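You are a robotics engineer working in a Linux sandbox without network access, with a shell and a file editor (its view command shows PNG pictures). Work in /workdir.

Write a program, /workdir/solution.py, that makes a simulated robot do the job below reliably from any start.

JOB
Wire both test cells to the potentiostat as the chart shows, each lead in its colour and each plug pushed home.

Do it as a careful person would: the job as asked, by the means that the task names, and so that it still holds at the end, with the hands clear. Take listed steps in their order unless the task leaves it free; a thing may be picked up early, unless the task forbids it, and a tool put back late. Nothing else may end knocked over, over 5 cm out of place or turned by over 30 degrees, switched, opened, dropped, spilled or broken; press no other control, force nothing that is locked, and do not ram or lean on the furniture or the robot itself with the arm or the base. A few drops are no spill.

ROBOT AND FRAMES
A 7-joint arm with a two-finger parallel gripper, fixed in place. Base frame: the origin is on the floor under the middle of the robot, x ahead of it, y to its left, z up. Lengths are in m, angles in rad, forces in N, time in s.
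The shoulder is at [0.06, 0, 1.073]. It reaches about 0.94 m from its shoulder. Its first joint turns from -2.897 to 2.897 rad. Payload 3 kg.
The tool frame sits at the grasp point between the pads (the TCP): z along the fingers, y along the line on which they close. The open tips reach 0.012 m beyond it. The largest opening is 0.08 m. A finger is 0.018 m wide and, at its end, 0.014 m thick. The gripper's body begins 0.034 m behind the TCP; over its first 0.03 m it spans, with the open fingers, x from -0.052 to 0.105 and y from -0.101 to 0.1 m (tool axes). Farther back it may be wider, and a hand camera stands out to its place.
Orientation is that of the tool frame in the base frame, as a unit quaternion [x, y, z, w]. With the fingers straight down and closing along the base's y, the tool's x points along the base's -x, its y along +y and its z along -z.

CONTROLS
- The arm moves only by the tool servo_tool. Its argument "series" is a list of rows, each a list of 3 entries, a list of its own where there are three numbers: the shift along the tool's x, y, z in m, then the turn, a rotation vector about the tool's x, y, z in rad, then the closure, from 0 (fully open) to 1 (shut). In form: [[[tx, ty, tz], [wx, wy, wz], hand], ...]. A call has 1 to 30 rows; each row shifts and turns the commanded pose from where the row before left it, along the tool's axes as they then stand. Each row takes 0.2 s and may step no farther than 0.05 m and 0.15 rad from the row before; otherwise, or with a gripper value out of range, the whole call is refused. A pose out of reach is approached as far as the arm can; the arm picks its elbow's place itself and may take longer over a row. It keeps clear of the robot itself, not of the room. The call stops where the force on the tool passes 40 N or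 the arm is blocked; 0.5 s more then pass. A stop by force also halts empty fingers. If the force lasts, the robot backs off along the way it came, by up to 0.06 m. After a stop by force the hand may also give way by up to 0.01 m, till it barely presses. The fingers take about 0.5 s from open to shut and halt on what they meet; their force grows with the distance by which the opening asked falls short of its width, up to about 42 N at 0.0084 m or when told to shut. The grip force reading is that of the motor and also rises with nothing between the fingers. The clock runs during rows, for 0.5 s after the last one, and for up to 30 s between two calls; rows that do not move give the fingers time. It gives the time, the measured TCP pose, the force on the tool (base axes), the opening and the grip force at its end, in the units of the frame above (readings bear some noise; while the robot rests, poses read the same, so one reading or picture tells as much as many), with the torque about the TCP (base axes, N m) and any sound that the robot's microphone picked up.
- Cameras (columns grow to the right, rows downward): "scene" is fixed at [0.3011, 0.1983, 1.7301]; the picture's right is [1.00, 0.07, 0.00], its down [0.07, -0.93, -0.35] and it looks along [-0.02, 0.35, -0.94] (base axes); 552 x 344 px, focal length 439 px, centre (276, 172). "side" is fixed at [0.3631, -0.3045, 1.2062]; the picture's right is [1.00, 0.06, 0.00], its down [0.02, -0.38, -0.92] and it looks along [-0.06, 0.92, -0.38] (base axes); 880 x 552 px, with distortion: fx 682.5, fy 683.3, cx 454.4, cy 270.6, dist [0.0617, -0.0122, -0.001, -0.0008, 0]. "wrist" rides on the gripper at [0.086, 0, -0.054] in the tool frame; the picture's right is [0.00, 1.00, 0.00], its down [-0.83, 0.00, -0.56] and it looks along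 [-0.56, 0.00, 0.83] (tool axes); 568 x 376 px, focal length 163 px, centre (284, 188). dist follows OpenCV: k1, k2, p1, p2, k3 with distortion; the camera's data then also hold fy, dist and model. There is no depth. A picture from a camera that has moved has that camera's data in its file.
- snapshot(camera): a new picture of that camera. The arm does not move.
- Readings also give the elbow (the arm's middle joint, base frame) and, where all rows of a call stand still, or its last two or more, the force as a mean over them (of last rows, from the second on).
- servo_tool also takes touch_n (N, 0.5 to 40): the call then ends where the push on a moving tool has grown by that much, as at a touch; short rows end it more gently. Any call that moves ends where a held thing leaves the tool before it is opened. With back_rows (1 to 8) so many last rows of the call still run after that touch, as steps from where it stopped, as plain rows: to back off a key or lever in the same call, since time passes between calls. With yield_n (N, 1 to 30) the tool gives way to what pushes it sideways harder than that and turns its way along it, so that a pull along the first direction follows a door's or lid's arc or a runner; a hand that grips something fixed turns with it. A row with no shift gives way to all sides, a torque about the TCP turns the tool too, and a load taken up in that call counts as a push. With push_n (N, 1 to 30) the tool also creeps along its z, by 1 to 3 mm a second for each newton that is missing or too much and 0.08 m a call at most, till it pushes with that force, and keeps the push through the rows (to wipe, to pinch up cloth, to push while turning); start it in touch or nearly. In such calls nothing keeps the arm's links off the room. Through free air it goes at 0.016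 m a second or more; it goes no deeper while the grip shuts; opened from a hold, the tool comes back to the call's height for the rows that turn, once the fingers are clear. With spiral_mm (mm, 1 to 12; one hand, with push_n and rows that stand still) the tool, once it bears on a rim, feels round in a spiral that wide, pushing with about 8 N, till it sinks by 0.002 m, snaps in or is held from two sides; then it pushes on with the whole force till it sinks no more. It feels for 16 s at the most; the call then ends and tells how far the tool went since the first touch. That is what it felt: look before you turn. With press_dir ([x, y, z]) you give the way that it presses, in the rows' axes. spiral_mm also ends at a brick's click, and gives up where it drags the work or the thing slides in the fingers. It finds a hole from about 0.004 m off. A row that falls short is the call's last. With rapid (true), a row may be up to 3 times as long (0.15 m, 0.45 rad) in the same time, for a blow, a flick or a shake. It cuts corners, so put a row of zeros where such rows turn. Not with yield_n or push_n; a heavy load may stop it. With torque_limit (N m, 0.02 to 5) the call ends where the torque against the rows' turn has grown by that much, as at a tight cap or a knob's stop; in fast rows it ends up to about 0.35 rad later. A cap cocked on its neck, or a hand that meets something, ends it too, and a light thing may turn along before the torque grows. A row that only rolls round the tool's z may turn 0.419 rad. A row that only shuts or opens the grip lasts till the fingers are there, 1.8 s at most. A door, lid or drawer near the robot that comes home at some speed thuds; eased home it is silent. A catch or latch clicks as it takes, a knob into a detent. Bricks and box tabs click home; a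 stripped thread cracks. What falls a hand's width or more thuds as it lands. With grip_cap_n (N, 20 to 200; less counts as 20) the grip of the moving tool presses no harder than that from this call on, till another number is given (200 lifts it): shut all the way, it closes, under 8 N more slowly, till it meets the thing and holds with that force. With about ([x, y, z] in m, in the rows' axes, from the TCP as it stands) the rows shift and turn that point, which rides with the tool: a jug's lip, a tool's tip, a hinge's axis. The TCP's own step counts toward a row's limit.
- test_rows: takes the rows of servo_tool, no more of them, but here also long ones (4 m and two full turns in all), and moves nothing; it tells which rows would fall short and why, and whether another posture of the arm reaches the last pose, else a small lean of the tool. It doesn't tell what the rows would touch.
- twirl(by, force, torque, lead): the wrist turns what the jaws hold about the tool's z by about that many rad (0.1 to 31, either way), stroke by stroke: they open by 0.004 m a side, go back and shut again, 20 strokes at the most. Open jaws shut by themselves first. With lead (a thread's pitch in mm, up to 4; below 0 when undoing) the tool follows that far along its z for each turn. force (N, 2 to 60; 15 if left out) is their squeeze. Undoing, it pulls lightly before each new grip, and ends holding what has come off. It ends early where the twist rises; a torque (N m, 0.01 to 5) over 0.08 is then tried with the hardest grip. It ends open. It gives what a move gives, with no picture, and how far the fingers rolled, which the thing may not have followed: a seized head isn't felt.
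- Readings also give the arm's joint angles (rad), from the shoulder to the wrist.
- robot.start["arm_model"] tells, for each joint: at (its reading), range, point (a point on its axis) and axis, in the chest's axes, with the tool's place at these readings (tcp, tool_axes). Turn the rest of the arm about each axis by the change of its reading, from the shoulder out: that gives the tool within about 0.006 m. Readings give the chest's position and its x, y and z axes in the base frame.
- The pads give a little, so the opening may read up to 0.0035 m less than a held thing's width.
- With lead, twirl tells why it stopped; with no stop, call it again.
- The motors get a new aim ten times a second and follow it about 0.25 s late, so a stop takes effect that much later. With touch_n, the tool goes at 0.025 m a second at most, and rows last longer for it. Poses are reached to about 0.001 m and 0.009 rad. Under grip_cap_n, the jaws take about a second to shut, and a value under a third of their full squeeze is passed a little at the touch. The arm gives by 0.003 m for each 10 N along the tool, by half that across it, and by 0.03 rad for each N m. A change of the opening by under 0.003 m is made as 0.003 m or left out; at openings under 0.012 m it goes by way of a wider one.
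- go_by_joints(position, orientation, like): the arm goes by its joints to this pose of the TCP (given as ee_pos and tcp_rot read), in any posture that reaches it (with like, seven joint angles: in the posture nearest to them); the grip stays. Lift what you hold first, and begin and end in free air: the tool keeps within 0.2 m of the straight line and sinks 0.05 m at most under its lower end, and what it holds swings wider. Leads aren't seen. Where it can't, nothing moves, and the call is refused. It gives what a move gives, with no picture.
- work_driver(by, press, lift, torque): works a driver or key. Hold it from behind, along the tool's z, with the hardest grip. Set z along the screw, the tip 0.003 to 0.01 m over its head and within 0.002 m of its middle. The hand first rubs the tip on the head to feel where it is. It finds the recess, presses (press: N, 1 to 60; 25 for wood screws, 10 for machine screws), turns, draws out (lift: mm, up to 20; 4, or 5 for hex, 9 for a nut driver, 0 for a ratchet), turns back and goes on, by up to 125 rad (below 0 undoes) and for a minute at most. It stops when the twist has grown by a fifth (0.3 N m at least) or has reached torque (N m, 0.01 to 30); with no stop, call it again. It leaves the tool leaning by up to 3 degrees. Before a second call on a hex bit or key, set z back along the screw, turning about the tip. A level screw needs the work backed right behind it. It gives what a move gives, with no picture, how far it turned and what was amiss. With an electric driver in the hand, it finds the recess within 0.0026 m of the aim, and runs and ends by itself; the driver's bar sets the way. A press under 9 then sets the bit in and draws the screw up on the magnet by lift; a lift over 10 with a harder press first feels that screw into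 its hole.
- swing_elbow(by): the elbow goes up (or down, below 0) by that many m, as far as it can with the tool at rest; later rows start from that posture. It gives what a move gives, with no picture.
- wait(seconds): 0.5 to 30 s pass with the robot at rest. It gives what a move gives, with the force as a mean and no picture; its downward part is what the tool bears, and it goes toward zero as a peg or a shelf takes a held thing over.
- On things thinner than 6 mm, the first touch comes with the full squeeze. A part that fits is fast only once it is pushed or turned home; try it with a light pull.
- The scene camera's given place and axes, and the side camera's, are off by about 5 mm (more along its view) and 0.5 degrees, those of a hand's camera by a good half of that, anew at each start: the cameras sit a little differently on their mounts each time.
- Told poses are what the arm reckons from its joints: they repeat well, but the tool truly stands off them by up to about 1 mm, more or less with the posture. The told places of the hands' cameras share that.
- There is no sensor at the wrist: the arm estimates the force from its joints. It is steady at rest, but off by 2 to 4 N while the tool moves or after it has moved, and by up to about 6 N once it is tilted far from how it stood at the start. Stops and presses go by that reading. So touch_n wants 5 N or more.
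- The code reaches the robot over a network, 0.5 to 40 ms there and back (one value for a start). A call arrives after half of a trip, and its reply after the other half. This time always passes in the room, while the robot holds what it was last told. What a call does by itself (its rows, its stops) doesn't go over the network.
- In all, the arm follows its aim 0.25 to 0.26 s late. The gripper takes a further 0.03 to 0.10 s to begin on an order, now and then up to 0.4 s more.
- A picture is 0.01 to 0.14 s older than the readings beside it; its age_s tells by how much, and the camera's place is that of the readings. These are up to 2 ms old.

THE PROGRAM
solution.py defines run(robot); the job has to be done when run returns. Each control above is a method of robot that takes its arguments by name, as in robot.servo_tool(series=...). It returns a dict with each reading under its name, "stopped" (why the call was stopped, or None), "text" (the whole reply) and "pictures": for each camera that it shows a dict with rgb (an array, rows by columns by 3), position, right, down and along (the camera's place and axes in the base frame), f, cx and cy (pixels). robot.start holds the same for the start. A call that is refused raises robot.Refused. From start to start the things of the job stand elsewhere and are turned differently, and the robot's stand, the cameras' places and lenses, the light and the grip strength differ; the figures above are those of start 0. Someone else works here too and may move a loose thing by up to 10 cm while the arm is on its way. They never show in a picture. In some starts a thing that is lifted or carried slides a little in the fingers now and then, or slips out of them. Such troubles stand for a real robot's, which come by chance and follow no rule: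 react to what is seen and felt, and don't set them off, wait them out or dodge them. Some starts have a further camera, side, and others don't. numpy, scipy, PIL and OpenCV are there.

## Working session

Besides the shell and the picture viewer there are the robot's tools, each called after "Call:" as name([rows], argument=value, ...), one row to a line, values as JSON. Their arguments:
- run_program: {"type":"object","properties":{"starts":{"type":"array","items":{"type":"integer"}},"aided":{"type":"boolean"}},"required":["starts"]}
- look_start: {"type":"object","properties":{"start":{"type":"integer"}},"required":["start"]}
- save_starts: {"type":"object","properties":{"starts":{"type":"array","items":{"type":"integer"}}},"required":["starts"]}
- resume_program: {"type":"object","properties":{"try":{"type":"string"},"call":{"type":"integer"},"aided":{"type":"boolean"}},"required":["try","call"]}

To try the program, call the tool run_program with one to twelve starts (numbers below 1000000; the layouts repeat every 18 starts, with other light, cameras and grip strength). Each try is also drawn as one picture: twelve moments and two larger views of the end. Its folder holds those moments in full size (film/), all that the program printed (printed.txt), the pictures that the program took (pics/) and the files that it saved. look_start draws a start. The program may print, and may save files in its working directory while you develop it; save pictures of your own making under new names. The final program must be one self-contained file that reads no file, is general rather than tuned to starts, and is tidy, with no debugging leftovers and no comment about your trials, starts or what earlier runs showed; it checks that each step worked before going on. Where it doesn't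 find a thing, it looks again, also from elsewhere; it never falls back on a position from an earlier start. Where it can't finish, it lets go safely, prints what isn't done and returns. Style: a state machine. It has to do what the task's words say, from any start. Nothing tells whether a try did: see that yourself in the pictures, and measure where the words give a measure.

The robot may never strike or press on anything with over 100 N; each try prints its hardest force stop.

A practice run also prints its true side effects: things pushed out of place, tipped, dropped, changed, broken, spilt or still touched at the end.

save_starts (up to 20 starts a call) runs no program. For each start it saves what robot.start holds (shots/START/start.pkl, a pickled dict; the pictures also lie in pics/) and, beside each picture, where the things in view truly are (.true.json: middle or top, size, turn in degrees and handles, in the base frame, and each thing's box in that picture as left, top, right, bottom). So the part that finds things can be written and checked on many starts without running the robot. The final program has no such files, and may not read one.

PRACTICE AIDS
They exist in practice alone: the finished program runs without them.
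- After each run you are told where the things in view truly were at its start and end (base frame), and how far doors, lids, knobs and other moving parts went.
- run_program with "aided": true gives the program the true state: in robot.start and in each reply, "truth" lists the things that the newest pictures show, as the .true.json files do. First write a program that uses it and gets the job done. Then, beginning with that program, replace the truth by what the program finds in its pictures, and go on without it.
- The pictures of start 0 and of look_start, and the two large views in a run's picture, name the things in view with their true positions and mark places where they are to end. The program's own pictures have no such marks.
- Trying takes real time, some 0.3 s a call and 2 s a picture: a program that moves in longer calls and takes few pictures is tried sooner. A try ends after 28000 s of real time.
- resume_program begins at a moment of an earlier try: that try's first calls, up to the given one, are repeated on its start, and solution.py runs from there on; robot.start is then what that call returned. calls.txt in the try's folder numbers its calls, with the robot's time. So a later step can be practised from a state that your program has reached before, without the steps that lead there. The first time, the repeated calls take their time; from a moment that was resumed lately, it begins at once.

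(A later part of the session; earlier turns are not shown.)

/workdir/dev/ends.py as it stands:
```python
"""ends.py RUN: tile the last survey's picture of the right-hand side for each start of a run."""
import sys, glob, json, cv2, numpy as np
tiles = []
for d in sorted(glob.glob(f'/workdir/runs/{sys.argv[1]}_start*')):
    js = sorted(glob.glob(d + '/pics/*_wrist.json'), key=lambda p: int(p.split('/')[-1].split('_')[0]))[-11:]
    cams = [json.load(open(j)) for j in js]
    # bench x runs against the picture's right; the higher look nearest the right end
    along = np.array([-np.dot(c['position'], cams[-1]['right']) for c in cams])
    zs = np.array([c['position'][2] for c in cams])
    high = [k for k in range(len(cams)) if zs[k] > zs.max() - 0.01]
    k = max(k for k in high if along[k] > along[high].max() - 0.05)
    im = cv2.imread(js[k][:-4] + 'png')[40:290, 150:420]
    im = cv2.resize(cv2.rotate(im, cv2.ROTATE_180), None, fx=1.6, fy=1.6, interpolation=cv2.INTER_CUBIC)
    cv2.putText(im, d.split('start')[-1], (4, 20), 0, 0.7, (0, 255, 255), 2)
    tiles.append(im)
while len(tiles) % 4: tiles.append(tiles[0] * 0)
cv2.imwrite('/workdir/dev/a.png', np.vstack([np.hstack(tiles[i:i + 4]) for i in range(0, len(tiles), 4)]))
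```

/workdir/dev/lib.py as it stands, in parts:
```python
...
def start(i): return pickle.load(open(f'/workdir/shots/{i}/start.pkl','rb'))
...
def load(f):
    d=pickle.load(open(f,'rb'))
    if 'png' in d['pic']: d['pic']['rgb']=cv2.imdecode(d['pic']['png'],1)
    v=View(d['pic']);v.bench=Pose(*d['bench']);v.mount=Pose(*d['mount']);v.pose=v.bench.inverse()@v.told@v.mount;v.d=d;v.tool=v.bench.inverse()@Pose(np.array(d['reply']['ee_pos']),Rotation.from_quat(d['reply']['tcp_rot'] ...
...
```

Call:
run_program(starts=[1013,1014,1015,1016,1017,1018,1019,1020,1021,1022,1023,1024], aided=false)

```text
start 1013: the program ran to its end; ended at 877 s after 476 calls; force stops 0; side effects: none; picture: runs/050_start1013/film.png
truly, at the start (base frame, m): green lead middle [0.108, 0.573, 0.739]; green plug middle [0.201, 0.635, 0.743], turned -72.0 degrees; green plug middle [0.219, 0.578, 0.743], turned -72.0 degrees; blue lead middle [0.231, 0.488, 0.739]; blue plug middle [0.306, 0.572, 0.743], turned -57.0 degrees; blue plug middle [0.339, 0.521, 0.743], turned -57.0 degrees; red lead middle [0.05, 0.666, 0.739]; red plug middle [0.102, 0.766, 0.743], turned -43.0 degrees; red plug middle [0.146, 0.725, 0.743], turned -43.0 degrees; green lead middle [0.477, 0.196, 0.739]; green plug middle [0.544, 0.286, 0.743], turned -53.0 degrees; green plug middle [0.581, 0.238, 0.743], turned -52.0 degrees; blue lead middle [0.325, 0.345, 0.739]; blue plug middle [0.345, 0.456, 0.743], turned -25.0 degrees; blue plug middle [0.399, 0.43, 0.743], turned -28.0 degrees; red lead middle [0.412, 0.328, 0.739]
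truly, at the end (base frame, m): green lead middle [0.18, 0.616, 0.758]; green plug middle [0.2, 0.737, 0.78], turned -45.0 degrees; green plug middle [0.303, 0.635, 0.78], turned -45.0 degrees; blue lead middle [0.187, 0.623, 0.764]; blue plug middle [0.172, 0.766, 0.78], turned -45.0 degrees; blue plug middle [0.331, 0.607, 0.78], turned -45.0 degrees; red lead middle [0.232, 0.583, 0.779]; red plug middle [0.359, 0.578, 0.78], turned -45.0 degrees; red plug middle [0.228, 0.709, 0.78], turned -45.0 degrees; green lead middle [0.419, 0.393, 0.779]; green plug middle [0.546, 0.391, 0.78], turned -45.0 degrees; green plug middle [0.416, 0.521, 0.78], turned -45.0 degrees; blue lead middle [0.46, 0.351, 0.764]; blue plug middle [0.444, 0.493, 0.78], turned -45.0 degrees; blue plug middle [0.603, 0.334, 0.78], turned -46.0 degrees; red lead middle [0.452, 0.343, 0.758]
Both cells are wired and all plugs are home.

start 1014: the program ran to its end; ended at 953 s after 516 calls; force stops 0; side effects: none; picture: runs/050_start1014/film.png
truly, at the start (base frame, m): green lead middle [0.375, 0.536, 0.739]; green plug middle [0.487, 0.527, 0.743], turned -111.0 degrees; green plug middle [0.466, 0.47, 0.743], turned -111.0 degrees; blue lead middle [0.432, 0.352, 0.739]; blue plug middle [0.533, 0.402, 0.743], turned -79.0 degrees; blue plug middle [0.544, 0.343, 0.743], turned -79.0 degrees; red lead middle [0.423, 0.692, 0.739]; red plug middle [0.529, 0.656, 0.743], turned -124.0 degrees; red plug middle [0.495, 0.606, 0.743], turned -124.0 degrees; green lead middle [0.474, -0.035, 0.739]; green plug middle [0.566, 0.028, 0.743], turned -71.0 degrees; green plug middle [0.585, -0.029, 0.743], turned -71.0 degrees; blue lead middle [0.397, 0.216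, 0.739]; blue plug middle [0.498, 0.265, 0.743], turned -80.0 degrees; blue plug middle [0.508, 0.206, 0.743], turned -80.0 degrees; red lead middle [0.37, 0.142, 0.739]
truly, at the end (base frame, m): green lead middle [0.513, 0.508, 0.758]; green plug middle [0.613, 0.58, 0.78], turned -90.0 degrees; green plug middle [0.613, 0.435, 0.78], turned -90.0 degrees; blue lead middle [0.523, 0.508, 0.764]; blue plug middle [0.613, 0.62, 0.78], turned -90.0 degrees; blue plug middle [0.613, 0.395, 0.78], turned -90.0 degrees; red lead middle [0.525, 0.449, 0.778]; red plug middle [0.613, 0.355, 0.78], turned -90.0 degrees; red plug middle [0.613, 0.54, 0.78], turned -90.0 degrees; green lead middle [0.525, 0.182, 0.778]; green plug middle [0.613, 0.09, 0.78], turned -90.0 degrees; green plug middle [0.613, 0.275, 0.78], turned -90.0 degrees; blue lead middle [0.523, 0.123, 0.764]; blue plug middle [0.613, 0.235, 0.78], turned -90.0 degrees; blue plug middle [0.613, 0.01, 0.78], turned -90.0 degrees; red lead middle [0.513, 0.123, 0.758]
A plug had to be drawn clear first.
Both cells are wired and all plugs are home.

start 1015: the program ran to its end; ended at 801 s after 434 calls; force stops 0; side effects: none; picture: runs/050_start1015/film.png
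truly, at the start (base frame, m): green lead middle [0.402, 0.435, 0.739]; green plug middle [0.497, 0.496, 0.743], turned -73.0 degrees; green plug middle [0.514, 0.438, 0.743], turned -73.0 degrees; blue lead middle [0.496, 0.387, 0.739]; blue plug middle [0.61, 0.403, 0.743], turned -104.0 degrees; blue plug middle [0.595, 0.345, 0.743], turned -104.0 degrees; red lead middle [0.458, 0.639, 0.739]; red plug middle [0.569, 0.658, 0.743], turned -96.0 degrees; red plug middle [0.563, 0.598, 0.743], turned -96.0 degrees; green lead middle [0.443, -0.016, 0.739]; green plug middle [0.546, 0.028, 0.743], turned -83.0 degrees; green plug middle [0.553, -0.032, 0.743], turned -83.0 degrees; blue lead middle [0.452, 0.206, 0.739]; blue plug middle [0.547, 0.266, 0.743], turned -73.0 degrees; blue plug middle [0.564, 0.209, 0.743], turned -73.0 degrees; red lead middle [0.506, 0.121, 0.739]
truly, at the end (base frame, m): green lead middle [0.563, 0.508, 0.758]; green plug middle [0.663, 0.58, 0.78], turned -90.0 degrees; green plug middle [0.663, 0.435, 0.78], turned -90.0 degrees; blue lead middle [0.573, 0.505, 0.764]; blue plug middle [0.663, 0.62, 0.78], turned -90.0 degrees; blue plug middle [0.663, 0.395, 0.78], turned -90.0 degrees; red lead middle [0.577, 0.448, 0.778]; red plug middle [0.663, 0.355, 0.78], turned -90.0 degrees; red plug middle [0.663, 0.54, 0.78], turned -90.0 degrees; green lead middle [0.574, 0.182, 0.779]; green plug middle [0.663, 0.09, 0.78], turned -90.0 degrees; green plug middle [0.663, 0.275, 0.78], turned -90.0 degrees; blue lead middle [0.573, 0.123, 0.764]; blue plug middle [0.663, 0.235, 0.78], turned -90.0 degrees; blue plug middle [0.663, 0.01, 0.78], turned -90.0 degrees; red lead middle [0.562, 0.123, 0.758]
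Both cells are wired and all plugs are home.

start 1016: the program ran to its end; ended at 872 s after 495 calls; force stops 2, the hardest at 41 N; side effects: none; picture: runs/050_start1016/film.png
truly, at the start (base frame, m): green lead middle [0.434, 0.536, 0.74]; green plug middle [0.545, 0.52, 0.743], turned -114.0 degrees; green plug middle [0.52, 0.465, 0.743], turned -114.0 degrees; blue lead middle [0.406, 0.392, 0.739]; blue plug middle [0.518, 0.4, 0.743], turned -102.0 degrees; blue plug middle [0.506, 0.341, 0.743], turned -102.0 degrees; red lead middle [0.367, 0.554, 0.739]; red plug middle [0.44, 0.639, 0.743], turned -56.0 degrees; red plug middle [0.474, 0.589, 0.743], turned -56.0 degrees; green lead middle [0.402, 0.058, 0.739]; green plug middle [0.51, 0.028, 0.743], turned -122.0 degrees; green plug middle [0.479, -0.023, 0.743], turned -122.0 degrees; blue lead middle [0.434, 0.231, 0.74]; blue plug middle [0.538, 0.28, 0.743], turned -78.0 degrees; blue plug middle [0.542, 0.224, 0.743], turned -76.0 degrees; red lead middle [0.446, 0.159, 0.74]
truly, at the end (base frame, m): green lead middle [0.513, 0.507, 0.757]; green plug middle [0.613, 0.58, 0.78], turned -90.0 degrees; green plug middle [0.613, 0.435, 0.78], turned -90.0 degrees; blue lead middle [0.525, 0.508, 0.761]; blue plug middle [0.613, 0.62, 0.78], turned -90.0 degrees; blue plug middle [0.613, 0.395, 0.78], turned -90.0 degrees; red lead middle [0.519, 0.451, 0.769]; red plug middle [0.613, 0.355, 0.78], turned -90.0 degrees; red plug middle [0.613, 0.54, 0.78], turned -90.0 degrees; green lead middle [0.523, 0.182, 0.778]; green plug middle [0.613, 0.09, 0.78], turned -90.0 degrees; green plug middle [0.613, 0.275, 0.78], turned -90.0 degrees; blue lead middle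 [0.523, 0.124, 0.764]; blue plug middle [0.613, 0.235, 0.78], turned -90.0 degrees; blue plug middle [0.613, 0.01, 0.78], turned -90.0 degrees; red lead middle [0.513, 0.123, 0.758]
A plug had to be drawn clear first.
The fingers did not shut on the plug alone.
Both cells are wired and all plugs are home.

start 1017: the program ran to its end; ended at 958 s after 535 calls; force stops 0; side effects: none; picture: runs/050_start1017/film.png
truly, at the start (base frame, m): green lead middle [0.587, 0.058, 0.739]; green plug middle [0.679, -0.007, 0.743], turned -141.0 degrees; green plug middle [0.632, -0.045, 0.743], turned -141.0 degrees; blue lead middle [0.562, -0.074, 0.739]; blue plug middle [0.668, -0.112, 0.743], turned -125.0 degrees; blue plug middle [0.634, -0.161, 0.743], turned -125.0 degrees; red lead middle [0.696, 0.113, 0.739]; red plug middle [0.801, 0.073, 0.743], turned -126.0 degrees; red plug middle [0.765, 0.025, 0.743], turned -126.0 degrees; green lead middle [0.238, -0.34, 0.739]; green plug middle [0.347, -0.368, 0.743], turned -120.0 degrees; green plug middle [0.316, -0.42, 0.743], turned -120.0 degrees; blue lead middle [0.451, -0.185, 0.739]; blue plug middle [0.561, -0.201, 0.743], turned -113.0 degrees; blue plug middle [0.541, -0.253, 0.743], turned -114.0 degrees; red lead middle [0.344, -0.309, 0.74]
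truly, at the end (base frame, m): green lead middle [0.687, -0.039, 0.757]; green plug middle [0.808, -0.059, 0.78], turned -135.0 degrees; green plug middle [0.706, -0.161, 0.78], turned -135.0 degrees; blue lead middle [0.694, -0.047, 0.763]; blue plug middle [0.836, -0.03, 0.78], turned -135.0 degrees; blue plug middle [0.677, -0.189, 0.78], turned -135.0 degrees; red lead middle [0.653, -0.089, 0.777]; red plug middle [0.649, -0.218, 0.78], turned -136.0 degrees; red plug middle [0.779, -0.087, 0.78], turned -135.0 degrees; green lead middle [0.465, -0.277, 0.777]; green plug middle [0.461, -0.405, 0.78], turned -135.0 degrees; green plug middle [0.592, -0.274, 0.78], turned -135.0 degrees; blue lead middle [0.421, -0.319, 0.764]; blue plug middle [0.564, -0.303, 0.78], turned -135.0 degrees; blue plug middle [0.405, -0.462, 0.78], turned -135.0 degrees; red lead middle [0.424, -0.321, 0.764]
Both cells are wired and all plugs are home.

start 1018: the program ran to its end; ended at 1012 s after 555 calls; force stops 0; side effects: none; picture: runs/050_start1018/film.png
truly, at the start (base frame, m): green lead middle [0.008, 0.5, 0.739]; green plug middle [0.029, 0.611, 0.743], turned -26.0 degrees; green plug middle [0.082, 0.584, 0.743], turned -26.0 degrees; blue lead middle [0.15, 0.506, 0.739]; blue plug middle [0.179, 0.615, 0.743], turned -31.0 degrees; blue plug middle [0.231, 0.584, 0.743], turned -31.0 degrees; red lead middle [-0.108, 0.66, 0.739]; red plug middle [-0.028, 0.739, 0.743], turned -61.0 degrees; red plug middle [0.001, 0.686, 0.743], turned -61.0 degrees; green lead middle [0.27, 0.222, 0.739]; green plug middle [0.36, 0.289, 0.743], turned -69.0 degrees; green plug middle [0.381, 0.233, 0.743], turned -69.0 degrees; blue lead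 middle [0.201, 0.45, 0.743]; blue plug middle [0.255, 0.548, 0.743], turned -45.0 degrees; blue plug middle [0.298, 0.506, 0.743], turned -45.0 degrees; red lead middle [0.19, 0.321, 0.739]
truly, at the end (base frame, m): green lead middle [0.074, 0.651, 0.757]; green plug middle [0.094, 0.773, 0.78], turned -45.0 degrees; green plug middle [0.197, 0.67, 0.78], turned -45.0 degrees; blue lead middle [0.082, 0.659, 0.764]; blue plug middle [0.066, 0.801, 0.78], turned -45.0 degrees; blue plug middle [0.225, 0.642, 0.78], turned -45.0 degrees; red lead middle [0.125, 0.617, 0.778]; red plug middle [0.253, 0.614, 0.78], turned -45.0 degrees; red plug middle [0.122, 0.744, 0.78], turned -45.0 degrees; green lead middle [0.311, 0.432, 0.774]; green plug middle [0.44, 0.426, 0.78], turned -45.0 degrees; green plug middle [0.31, 0.557, 0.78], turned -45.0 degrees; blue lead middle [0.356, 0.387, 0.759]; blue plug middle [0.338, 0.529, 0.78], turned -45.0 degrees; blue plug middle [0.497, 0.37, 0.78], turned -46.0 degrees; red lead middle [0.392, 0.374, 0.806]
A plug had to be drawn clear first.
Both cells are wired and all plugs are home.

start 1019: the program ran to its end; ended at 888 s after 564 calls; force stops 0; side effects: none; picture: runs/050_start1019/film.png
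truly, at the start (base frame, m): green lead middle [0.068, 0.526, 0.739]; green plug middle [0.118, 0.626, 0.743], turned -42.0 degrees; green plug middle [0.163, 0.586, 0.743], turned -42.0 degrees; blue lead middle [0.161, 0.446, 0.739]; blue plug middle [0.2, 0.551, 0.743], turned -36.0 degrees; blue plug middle [0.249, 0.516, 0.743], turned -36.0 degrees; red lead middle [-0.093, 0.554, 0.738]; red plug middle [-0.029, 0.646, 0.743], turned -50.0 degrees; red plug middle [0.009, 0.6, 0.743], turned -50.0 degrees; green lead middle [0.329, 0.177, 0.739]; green plug middle [0.402, 0.262, 0.743], turned -56.0 degrees; green plug middle [0.435, 0.213, 0.743], turned -56.0 degrees; blue lead middle [0.229, 0.333, 0.739]; blue plug middle [0.257, 0.441, 0.743], turned -30.0 degrees; blue plug middle [0.309, 0.411, 0.743], turned -30.0 degrees; red lead middle [0.267, 0.258, 0.739]
truly, at the end (base frame, m): green lead middle [0.11, 0.616, 0.758]; green plug middle [0.129, 0.738, 0.78], turned -45.0 degrees; green plug middle [0.232, 0.635, 0.78], turned -45.0 degrees; blue lead middle [0.117, 0.623, 0.764]; blue plug middle [0.101, 0.766, 0.78], turned -45.0 degrees; blue plug middle [0.26, 0.607, 0.78], turned -45.0 degrees; red lead middle [0.161, 0.582, 0.779]; red plug middle [0.288, 0.578, 0.78], turned -45.0 degrees; red plug middle [0.158, 0.709, 0.78], turned -45.0 degrees; green lead middle [0.346, 0.395, 0.779]; green plug middle [0.476, 0.391, 0.78], turned -45.0 degrees; green plug middle [0.345, 0.522, 0.78], turned -45.0 degrees; blue lead middle [0.389, 0.351, 0.764]; blue plug middle [0.373, 0.494, 0.78], turned -45.0 degrees; blue plug middle [0.532, 0.334, 0.78], turned -45.0 degrees; red lead middle [0.382, 0.343, 0.757]
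A plug had to be drawn clear first.
Both cells are wired and all plugs are home.

start 1020: the program ran to its end; ended at 755 s after 419 calls; force stops 0; side effects: none; picture: runs/050_start1020/film.png
truly, at the start (base frame, m): green lead middle [0.375, 0.466, 0.739]; green plug middle [0.494, 0.473, 0.743], turned -97.0 degrees; green plug middle [0.468, 0.428, 0.743], turned -93.0 degrees; blue lead middle [0.444, 0.341, 0.739]; blue plug middle [0.556, 0.345, 0.743], turned -104.0 degrees; blue plug middle [0.543, 0.286, 0.743], turned -104.0 degrees; red lead middle [0.41, 0.634, 0.739]; red plug middle [0.519, 0.61, 0.743], turned -118.0 degrees; red plug middle [0.492, 0.556, 0.743], turned -118.0 degrees; green lead middle [0.368, 0.035, 0.739]; green plug middle [0.477, 0.01, 0.743], turned -119.0 degrees; green plug middle [0.448, -0.042, 0.743], turned -119.0 degrees; blue lead middle [0.393, 0.2, 0.739]; blue plug middle [0.499, 0.237, 0.743], turned -86.0 degrees; blue plug middle [0.503, 0.177, 0.743], turned -86.0 degrees; red lead middle [0.454, 0.048, 0.745]
truly, at the end (base frame, m): green lead middle [0.513, 0.457, 0.757]; green plug middle [0.613, 0.53, 0.78], turned -90.0 degrees; green plug middle [0.613, 0.385, 0.78], turned -90.0 degrees; blue lead middle [0.524, 0.458, 0.764]; blue plug middle [0.613, 0.57, 0.78], turned -90.0 degrees; blue plug middle [0.613, 0.345, 0.78], turned -90.0 degrees; red lead middle [0.525, 0.398, 0.778]; red plug middle [0.613, 0.305, 0.78], turned -90.0 degrees; red plug middle [0.613, 0.49, 0.78], turned -90.0 degrees; green lead middle [0.525, 0.134, 0.78]; green plug middle [0.613, 0.04, 0.78], turned -90.0 degrees; green plug middle [0.613, 0.225, 0.78], turned -90.0 degrees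; blue lead middle [0.522, 0.071, 0.769]; blue plug middle [0.613, 0.185, 0.78], turned -90.0 degrees; blue plug middle [0.613, -0.04, 0.78], turned -90.0 degrees; red lead middle [0.513, 0.072, 0.76]
Both cells are wired and all plugs are home.

start 1021: the program ran to its end; ended at 1090 s after 591 calls; force stops 0; side effects: none; picture: runs/050_start1021/film.png
truly, at the start (base frame, m): green lead middle [0.016, 0.521, 0.739]; green plug middle [0.054, 0.626, 0.743], turned -36.0 degrees; green plug middle [0.103, 0.591, 0.743], turned -36.0 degrees; blue lead middle [0.111, 0.45, 0.739]; blue plug middle [0.158, 0.552, 0.743], turned -40.0 degrees; blue plug middle [0.204, 0.514, 0.743], turned -40.0 degrees; red lead middle [-0.093, 0.779, 0.738]; red plug middle [0.011, 0.821, 0.743], turned -83.0 degrees; red plug middle [0.018, 0.762, 0.743], turned -83.0 degrees; green lead middle [0.387, 0.252, 0.739]; green plug middle [0.417, 0.361, 0.743], turned -31.0 degrees; green plug middle [0.468, 0.33, 0.743], turned -31.0 degrees; blue lead middle [0.238, 0.415, 0.739]; blue plug middle [0.277, 0.519, 0.743], turned -35.0 degrees; blue plug middle [0.327, 0.485, 0.743], turned -35.0 degrees; red lead middle [0.277, 0.296, 0.739]
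truly, at the end (base frame, m): green lead middle [0.075, 0.651, 0.757]; green plug middle [0.094, 0.773, 0.78], turned -45.0 degrees; green plug middle [0.196, 0.67, 0.78], turned -45.0 degrees; blue lead middle [0.096, 0.671, 0.775]; blue plug middle [0.225, 0.642, 0.78], turned -45.0 degrees; blue plug middle [0.066, 0.801, 0.78], turned -45.0 degrees; red lead middle [0.119, 0.618, 0.773]; red plug middle [0.253, 0.614, 0.78], turned -45.0 degrees; red plug middle [0.122, 0.744, 0.78], turned -45.0 degrees; green lead middle [0.321, 0.431, 0.775]; green plug middle [0.44, 0.426, 0.78], turned -45.0 degrees; green plug middle [0.31, 0.557, 0.78], turned -45.0 degrees; blue lead middle [0.351, 0.394, 0.771]; blue plug middle [0.497, 0.37, 0.78], turned -45.0 degrees; blue plug middle [0.338, 0.529, 0.78], turned -45.0 degrees; red lead middle [0.346, 0.379, 0.758]
The plug does not sit in the fingers as it should.
A plug had to be drawn clear first.
Both cells are wired and all plugs are home.

start 1022: the program ran to its end; ended at 989 s after 621 calls; force stops 0; side effects: none; picture: runs/050_start1022/film.png
truly, at the start (base frame, m): green lead middle [0.441, 0.424, 0.739]; green plug middle [0.544, 0.468, 0.743], turned -83.0 degrees; green plug middle [0.551, 0.408, 0.743], turned -83.0 degrees; blue lead middle [0.434, 0.301, 0.74]; blue plug middle [0.535, 0.343, 0.743], turned -84.0 degrees; blue plug middle [0.547, 0.289, 0.743], turned -83.0 degrees; red lead middle [0.327, 0.588, 0.738]; red plug middle [0.436, 0.561, 0.743], turned -119.0 degrees; red plug middle [0.407, 0.509, 0.743], turned -119.0 degrees; green lead middle [0.431, -0.075, 0.739]; green plug middle [0.523, -0.011, 0.743], turned -71.0 degrees; green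 plug middle [0.543, -0.068, 0.743], turned -71.0 degrees; blue lead middle [0.461, 0.234, 0.74]; blue plug middle [0.568, 0.237, 0.743], turned -108.0 degrees; blue plug middle [0.563, 0.175, 0.743], turned -105.0 degrees; red lead middle [0.429, 0.066, 0.739]
truly, at the end (base frame, m): green lead middle [0.513, 0.458, 0.757]; green plug middle [0.613, 0.53, 0.78], turned -90.0 degrees; green plug middle [0.613, 0.385, 0.78], turned -90.0 degrees; blue lead middle [0.524, 0.458, 0.763]; blue plug middle [0.613, 0.57, 0.78], turned -90.0 degrees; blue plug middle [0.613, 0.345, 0.78], turned -90.0 degrees; red lead middle [0.524, 0.398, 0.778]; red plug middle [0.613, 0.305, 0.78], turned -90.0 degrees; red plug middle [0.613, 0.49, 0.78], turned -90.0 degrees; green lead middle [0.525, 0.131, 0.779]; green plug middle [0.613, 0.04, 0.78], turned -90.0 degrees; green plug middle [0.613, 0.225, 0.78], turned -90.0 degrees; blue lead middle [0.524, 0.072, 0.763]; blue plug middle [0.613, 0.185, 0.78], turned -90.0 degrees; blue plug middle [0.613, -0.04, 0.78], turned -90.0 degrees; red lead middle [0.513, 0.074, 0.758]
Both cells are wired and all plugs are home.

start 1023: the program ran to its end; ended at 783 s after 442 calls; force stops 1, the hardest at 40 N; side effects: none; picture: runs/050_start1023/film.png
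truly, at the start (base frame, m): green lead middle [0.078, 0.617, 0.739]; green plug middle [0.154, 0.7, 0.743], turned -58.0 degrees; green plug middle [0.185, 0.649, 0.743], turned -58.0 degrees; blue lead middle [0.169, 0.514, 0.739]; blue plug middle [0.237, 0.604, 0.743], turned -53.0 degrees; blue plug middle [0.273, 0.556, 0.743], turned -53.0 degrees; red lead middle [-0.04, 0.641, 0.739]; red plug middle [0.023, 0.734, 0.743], turned -50.0 degrees; red plug middle [0.062, 0.688, 0.743], turned -50.0 degrees; green lead middle [0.412, 0.269, 0.739]; green plug middle [0.507, 0.325, 0.743], turned -75.0 degrees; green plug middle [0.524, 0.267, 0.743], turned -75.0 degrees; blue lead middle [0.27, 0.365, 0.739]; blue plug middle [0.31, 0.47, 0.743], turned -36.0 degrees; blue plug middle [0.358, 0.434, 0.743], turned -36.0 degrees; red lead middle [0.365, 0.253, 0.74]
truly, at the end (base frame, m): green lead middle [0.144, 0.651, 0.757]; green plug middle [0.164, 0.772, 0.78], turned -45.0 degrees; green plug middle [0.267, 0.67, 0.78], turned -45.0 degrees; blue lead middle [0.152, 0.659, 0.764]; blue plug middle [0.136, 0.801, 0.78], turned -45.0 degrees; blue plug middle [0.295, 0.642, 0.78], turned -45.0 degrees; red lead middle [0.195, 0.617, 0.778]; red plug middle [0.324, 0.614, 0.78], turned -45.0 degrees; red plug middle [0.193, 0.744, 0.78], turned -45.0 degrees; green lead middle [0.383, 0.429, 0.779]; green plug middle [0.511, 0.426, 0.78], turned -45.0 degrees; green plug middle [0.38, 0.557, 0.78], turned -45.0 degrees; blue lead middle [0.425, 0.386, 0.764]; blue plug middle [0.409, 0.529, 0.78], turned -45.0 degrees; blue plug middle [0.567, 0.37, 0.78], turned -45.0 degrees; red lead middle [0.417, 0.379, 0.758]
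Both cells are wired and all plugs are home.

start 1024: the program ran to its end; ended at 904 s after 483 calls; force stops 0; side effects: none; picture: runs/050_start1024/film.png
truly, at the start (base frame, m): green lead middle [0.035, 0.484, 0.739]; green plug middle [0.067, 0.592, 0.743], turned -33.0 degrees; green plug middle [0.118, 0.559, 0.743], turned -33.0 degrees; blue lead middle [0.147, 0.501, 0.739]; blue plug middle [0.178, 0.609, 0.743], turned -32.0 degrees; blue plug middle [0.229, 0.578, 0.743], turned -32.0 degrees; red lead middle [0.021, 0.611, 0.739]; red plug middle [0.028, 0.723, 0.743], turned -19.0 degrees; red plug middle [0.085, 0.704, 0.743], turned -19.0 degrees; green lead middle [0.382, 0.173, 0.74]; green plug middle [0.442, 0.269, 0.743], turned -48.0 degrees; green plug middle [0.482, 0.222, 0.743], turned -48.0 degrees; blue lead middle [0.171, 0.398, 0.739]; blue plug middle [0.271, 0.449, 0.743], turned -78.0 degrees; blue plug middle [0.283, 0.39, 0.743], turned -78.0 degrees; red lead middle [0.373, 0.267, 0.739]
truly, at the end (base frame, m): green lead middle [0.11, 0.615, 0.757]; green plug middle [0.129, 0.737, 0.78], turned -45.0 degrees; green plug middle [0.232, 0.635, 0.78], turned -45.0 degrees; blue lead middle [0.116, 0.625, 0.763]; blue plug middle [0.101, 0.766, 0.78], turned -45.0 degrees; blue plug middle [0.26, 0.607, 0.78], turned -45.0 degrees; red lead middle [0.161, 0.582, 0.779]; red plug middle [0.288, 0.578, 0.78], turned -45.0 degrees; red plug middle [0.158, 0.709, 0.78], turned -45.0 degrees; green lead middle [0.348, 0.393, 0.777]; green plug middle [0.476, 0.391, 0.78], turned -45.0 degrees; green plug middle [0.345, 0.522, 0.78], turned -45.0 degrees; blue lead middle [0.39, 0.351,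 0.764]; blue plug middle [0.373, 0.493, 0.78], turned -45.0 degrees; blue plug middle [0.532, 0.334, 0.78], turned -45.0 degrees; red lead middle [0.382, 0.343, 0.758]
Both cells are wired and all plugs are home.
```

```bash
cd /workdir; md5sum solution.py dev/final_050.py runs/050_start1013/solution.py; python dev/ends.py 050; ls runs | tail -13 | tr '\n' ' '
```

```text
b1133294d57565544b16855887912364  solution.py
b1133294d57565544b16855887912364  dev/final_050.py
b1133294d57565544b16855887912364  runs/050_start1013/solution.py
049_start604 050_start1013 050_start1014 050_start1015 050_start1016 050_start1017 050_start1018 050_start1019 050_start1020 050_start1021 050_start1022 050_start1023 050_start1024 
```

View /workdir/dev/a.png

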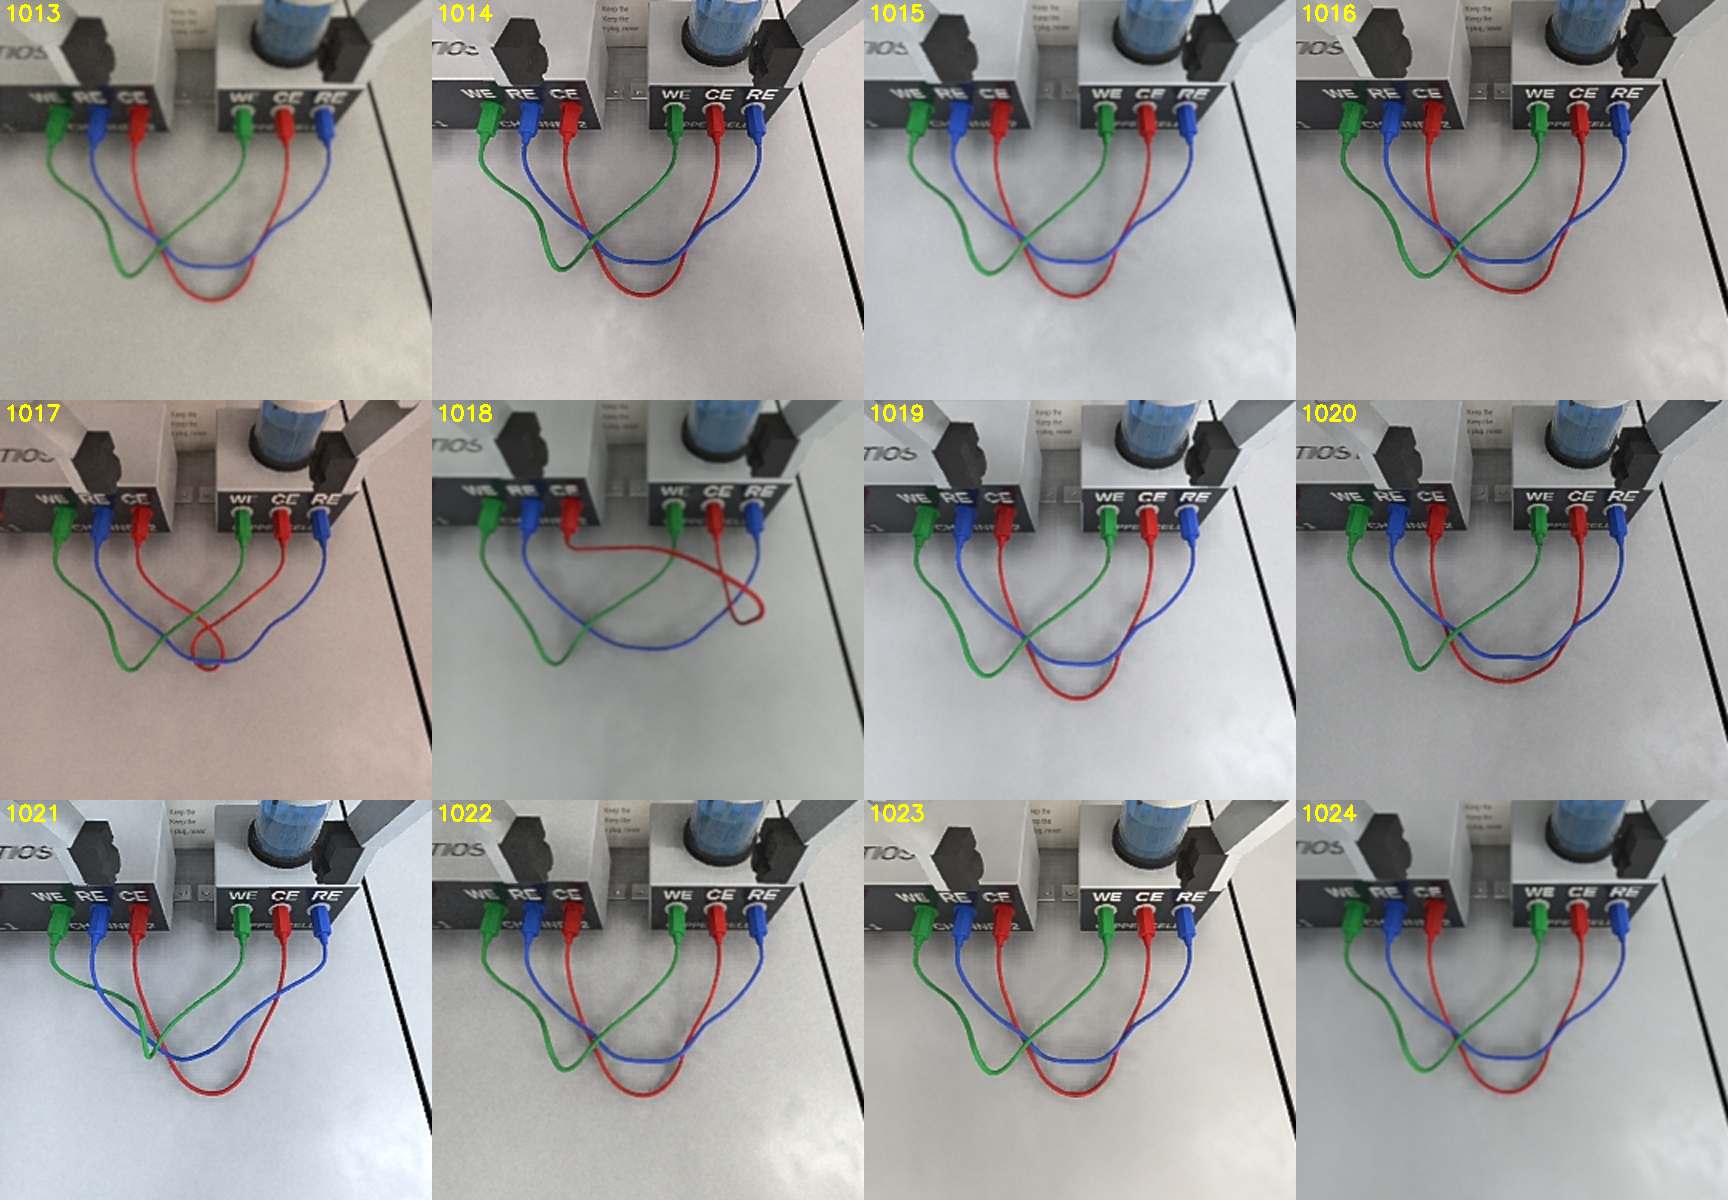

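Call:
save_starts(starts=[54017,54035,54053,54071,54089,54107,54125,54143,54161,54179,54197,54215,54233,54251,54269,54287,54305,54323,54341,54359])

```text
shots/54017: start.pkl, pics/000_scene.true.json, pics/000_wrist.true.json, pics/000_side.true.json
shots/54035: start.pkl, pics/000_scene.true.json, pics/000_wrist.true.json, pics/000_side.true.json
shots/54053: start.pkl, pics/000_scene.true.json, pics/000_wrist.true.json, pics/000_side.true.json
shots/54071: start.pkl, pics/000_scene.true.json, pics/000_wrist.true.json, pics/000_side.true.json
shots/54089: start.pkl, pics/000_scene.true.json, pics/000_wrist.true.json, pics/000_side.true.json
shots/54107: start.pkl, pics/000_scene.true.json, pics/000_wrist.true.json, pics/000_side.true.json
shots/54125: start.pkl, pics/000_scene.true.json, pics/000_wrist.true.json, pics/000_side.true.json
shots/54143: start.pkl, pics/000_scene.true.json, pics/000_wrist.true.json, pics/000_side.true.json
shots/54161: start.pkl, pics/000_scene.true.json, pics/000_wrist.true.json, pics/000_side.true.json
shots/54179: start.pkl, pics/000_scene.true.json, pics/000_wrist.true.json, pics/000_side.true.json
shots/54197: start.pkl, pics/000_scene.true.json, pics/000_wrist.true.json, pics/000_side.true.json
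shots/54215: start.pkl, pics/000_scene.true.json, pics/000_wrist.true.json, pics/000_side.true.json
shots/54233: start.pkl, pics/000_scene.true.json, pics/000_wrist.true.json, pics/000_side.true.json
shots/54251: start.pkl, pics/000_scene.true.json, pics/000_wrist.true.json, pics/000_side.true.json
shots/54269: start.pkl, pics/000_scene.true.json, pics/000_wrist.true.json, pics/000_side.true.json
shots/54287: start.pkl, pics/000_scene.true.json, pics/000_wrist.true.json, pics/000_side.true.json
shots/54305: start.pkl, pics/000_scene.true.json, pics/000_wrist.true.json, pics/000_side.true.json
shots/54323: start.pkl, pics/000_scene.true.json, pics/000_wrist.true.json, pics/000_side.true.json
shots/54341: start.pkl, pics/000_scene.true.json, pics/000_wrist.true.json, pics/000_side.true.json
shots/54359: start.pkl, pics/000_scene.true.json, pics/000_wrist.true.json, pics/000_side.true.json
```

```bash
cd /workdir; python - <<'EOF'
import pickle, glob, numpy as np
for p in sorted(glob.glob('shots/54???/start.pkl')):
    n=int(p.split('/')[1])
    s=pickle.load(open(p,'rb')); x,y,z=s['ee_pos']
    b=np.arctan2(-(x-0.06),y)
    if b>0.35: print(n,n%18,s['ee_pos'],round(b,2),s['joint angles'][:3])
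EOF
```

```text
54035 17 [-0.1862, 0.3662, 1.0232] 0.59 [0.939, -0.653, 1.147]
54071 17 [-0.1813, 0.3461, 1.0311] 0.61 [1.04, -0.693, 1.059]
54125 17 [-0.1775, 0.4517, 1.0788] 0.48 [2.07, -0.115, -0.016]
54161 17 [-0.1686, 0.4548, 1.0402] 0.47 [1.676, -0.086, 0.356]
54269 17 [-0.1644, 0.4564, 1.072] 0.46 [1.702, -0.12, 0.318]
```

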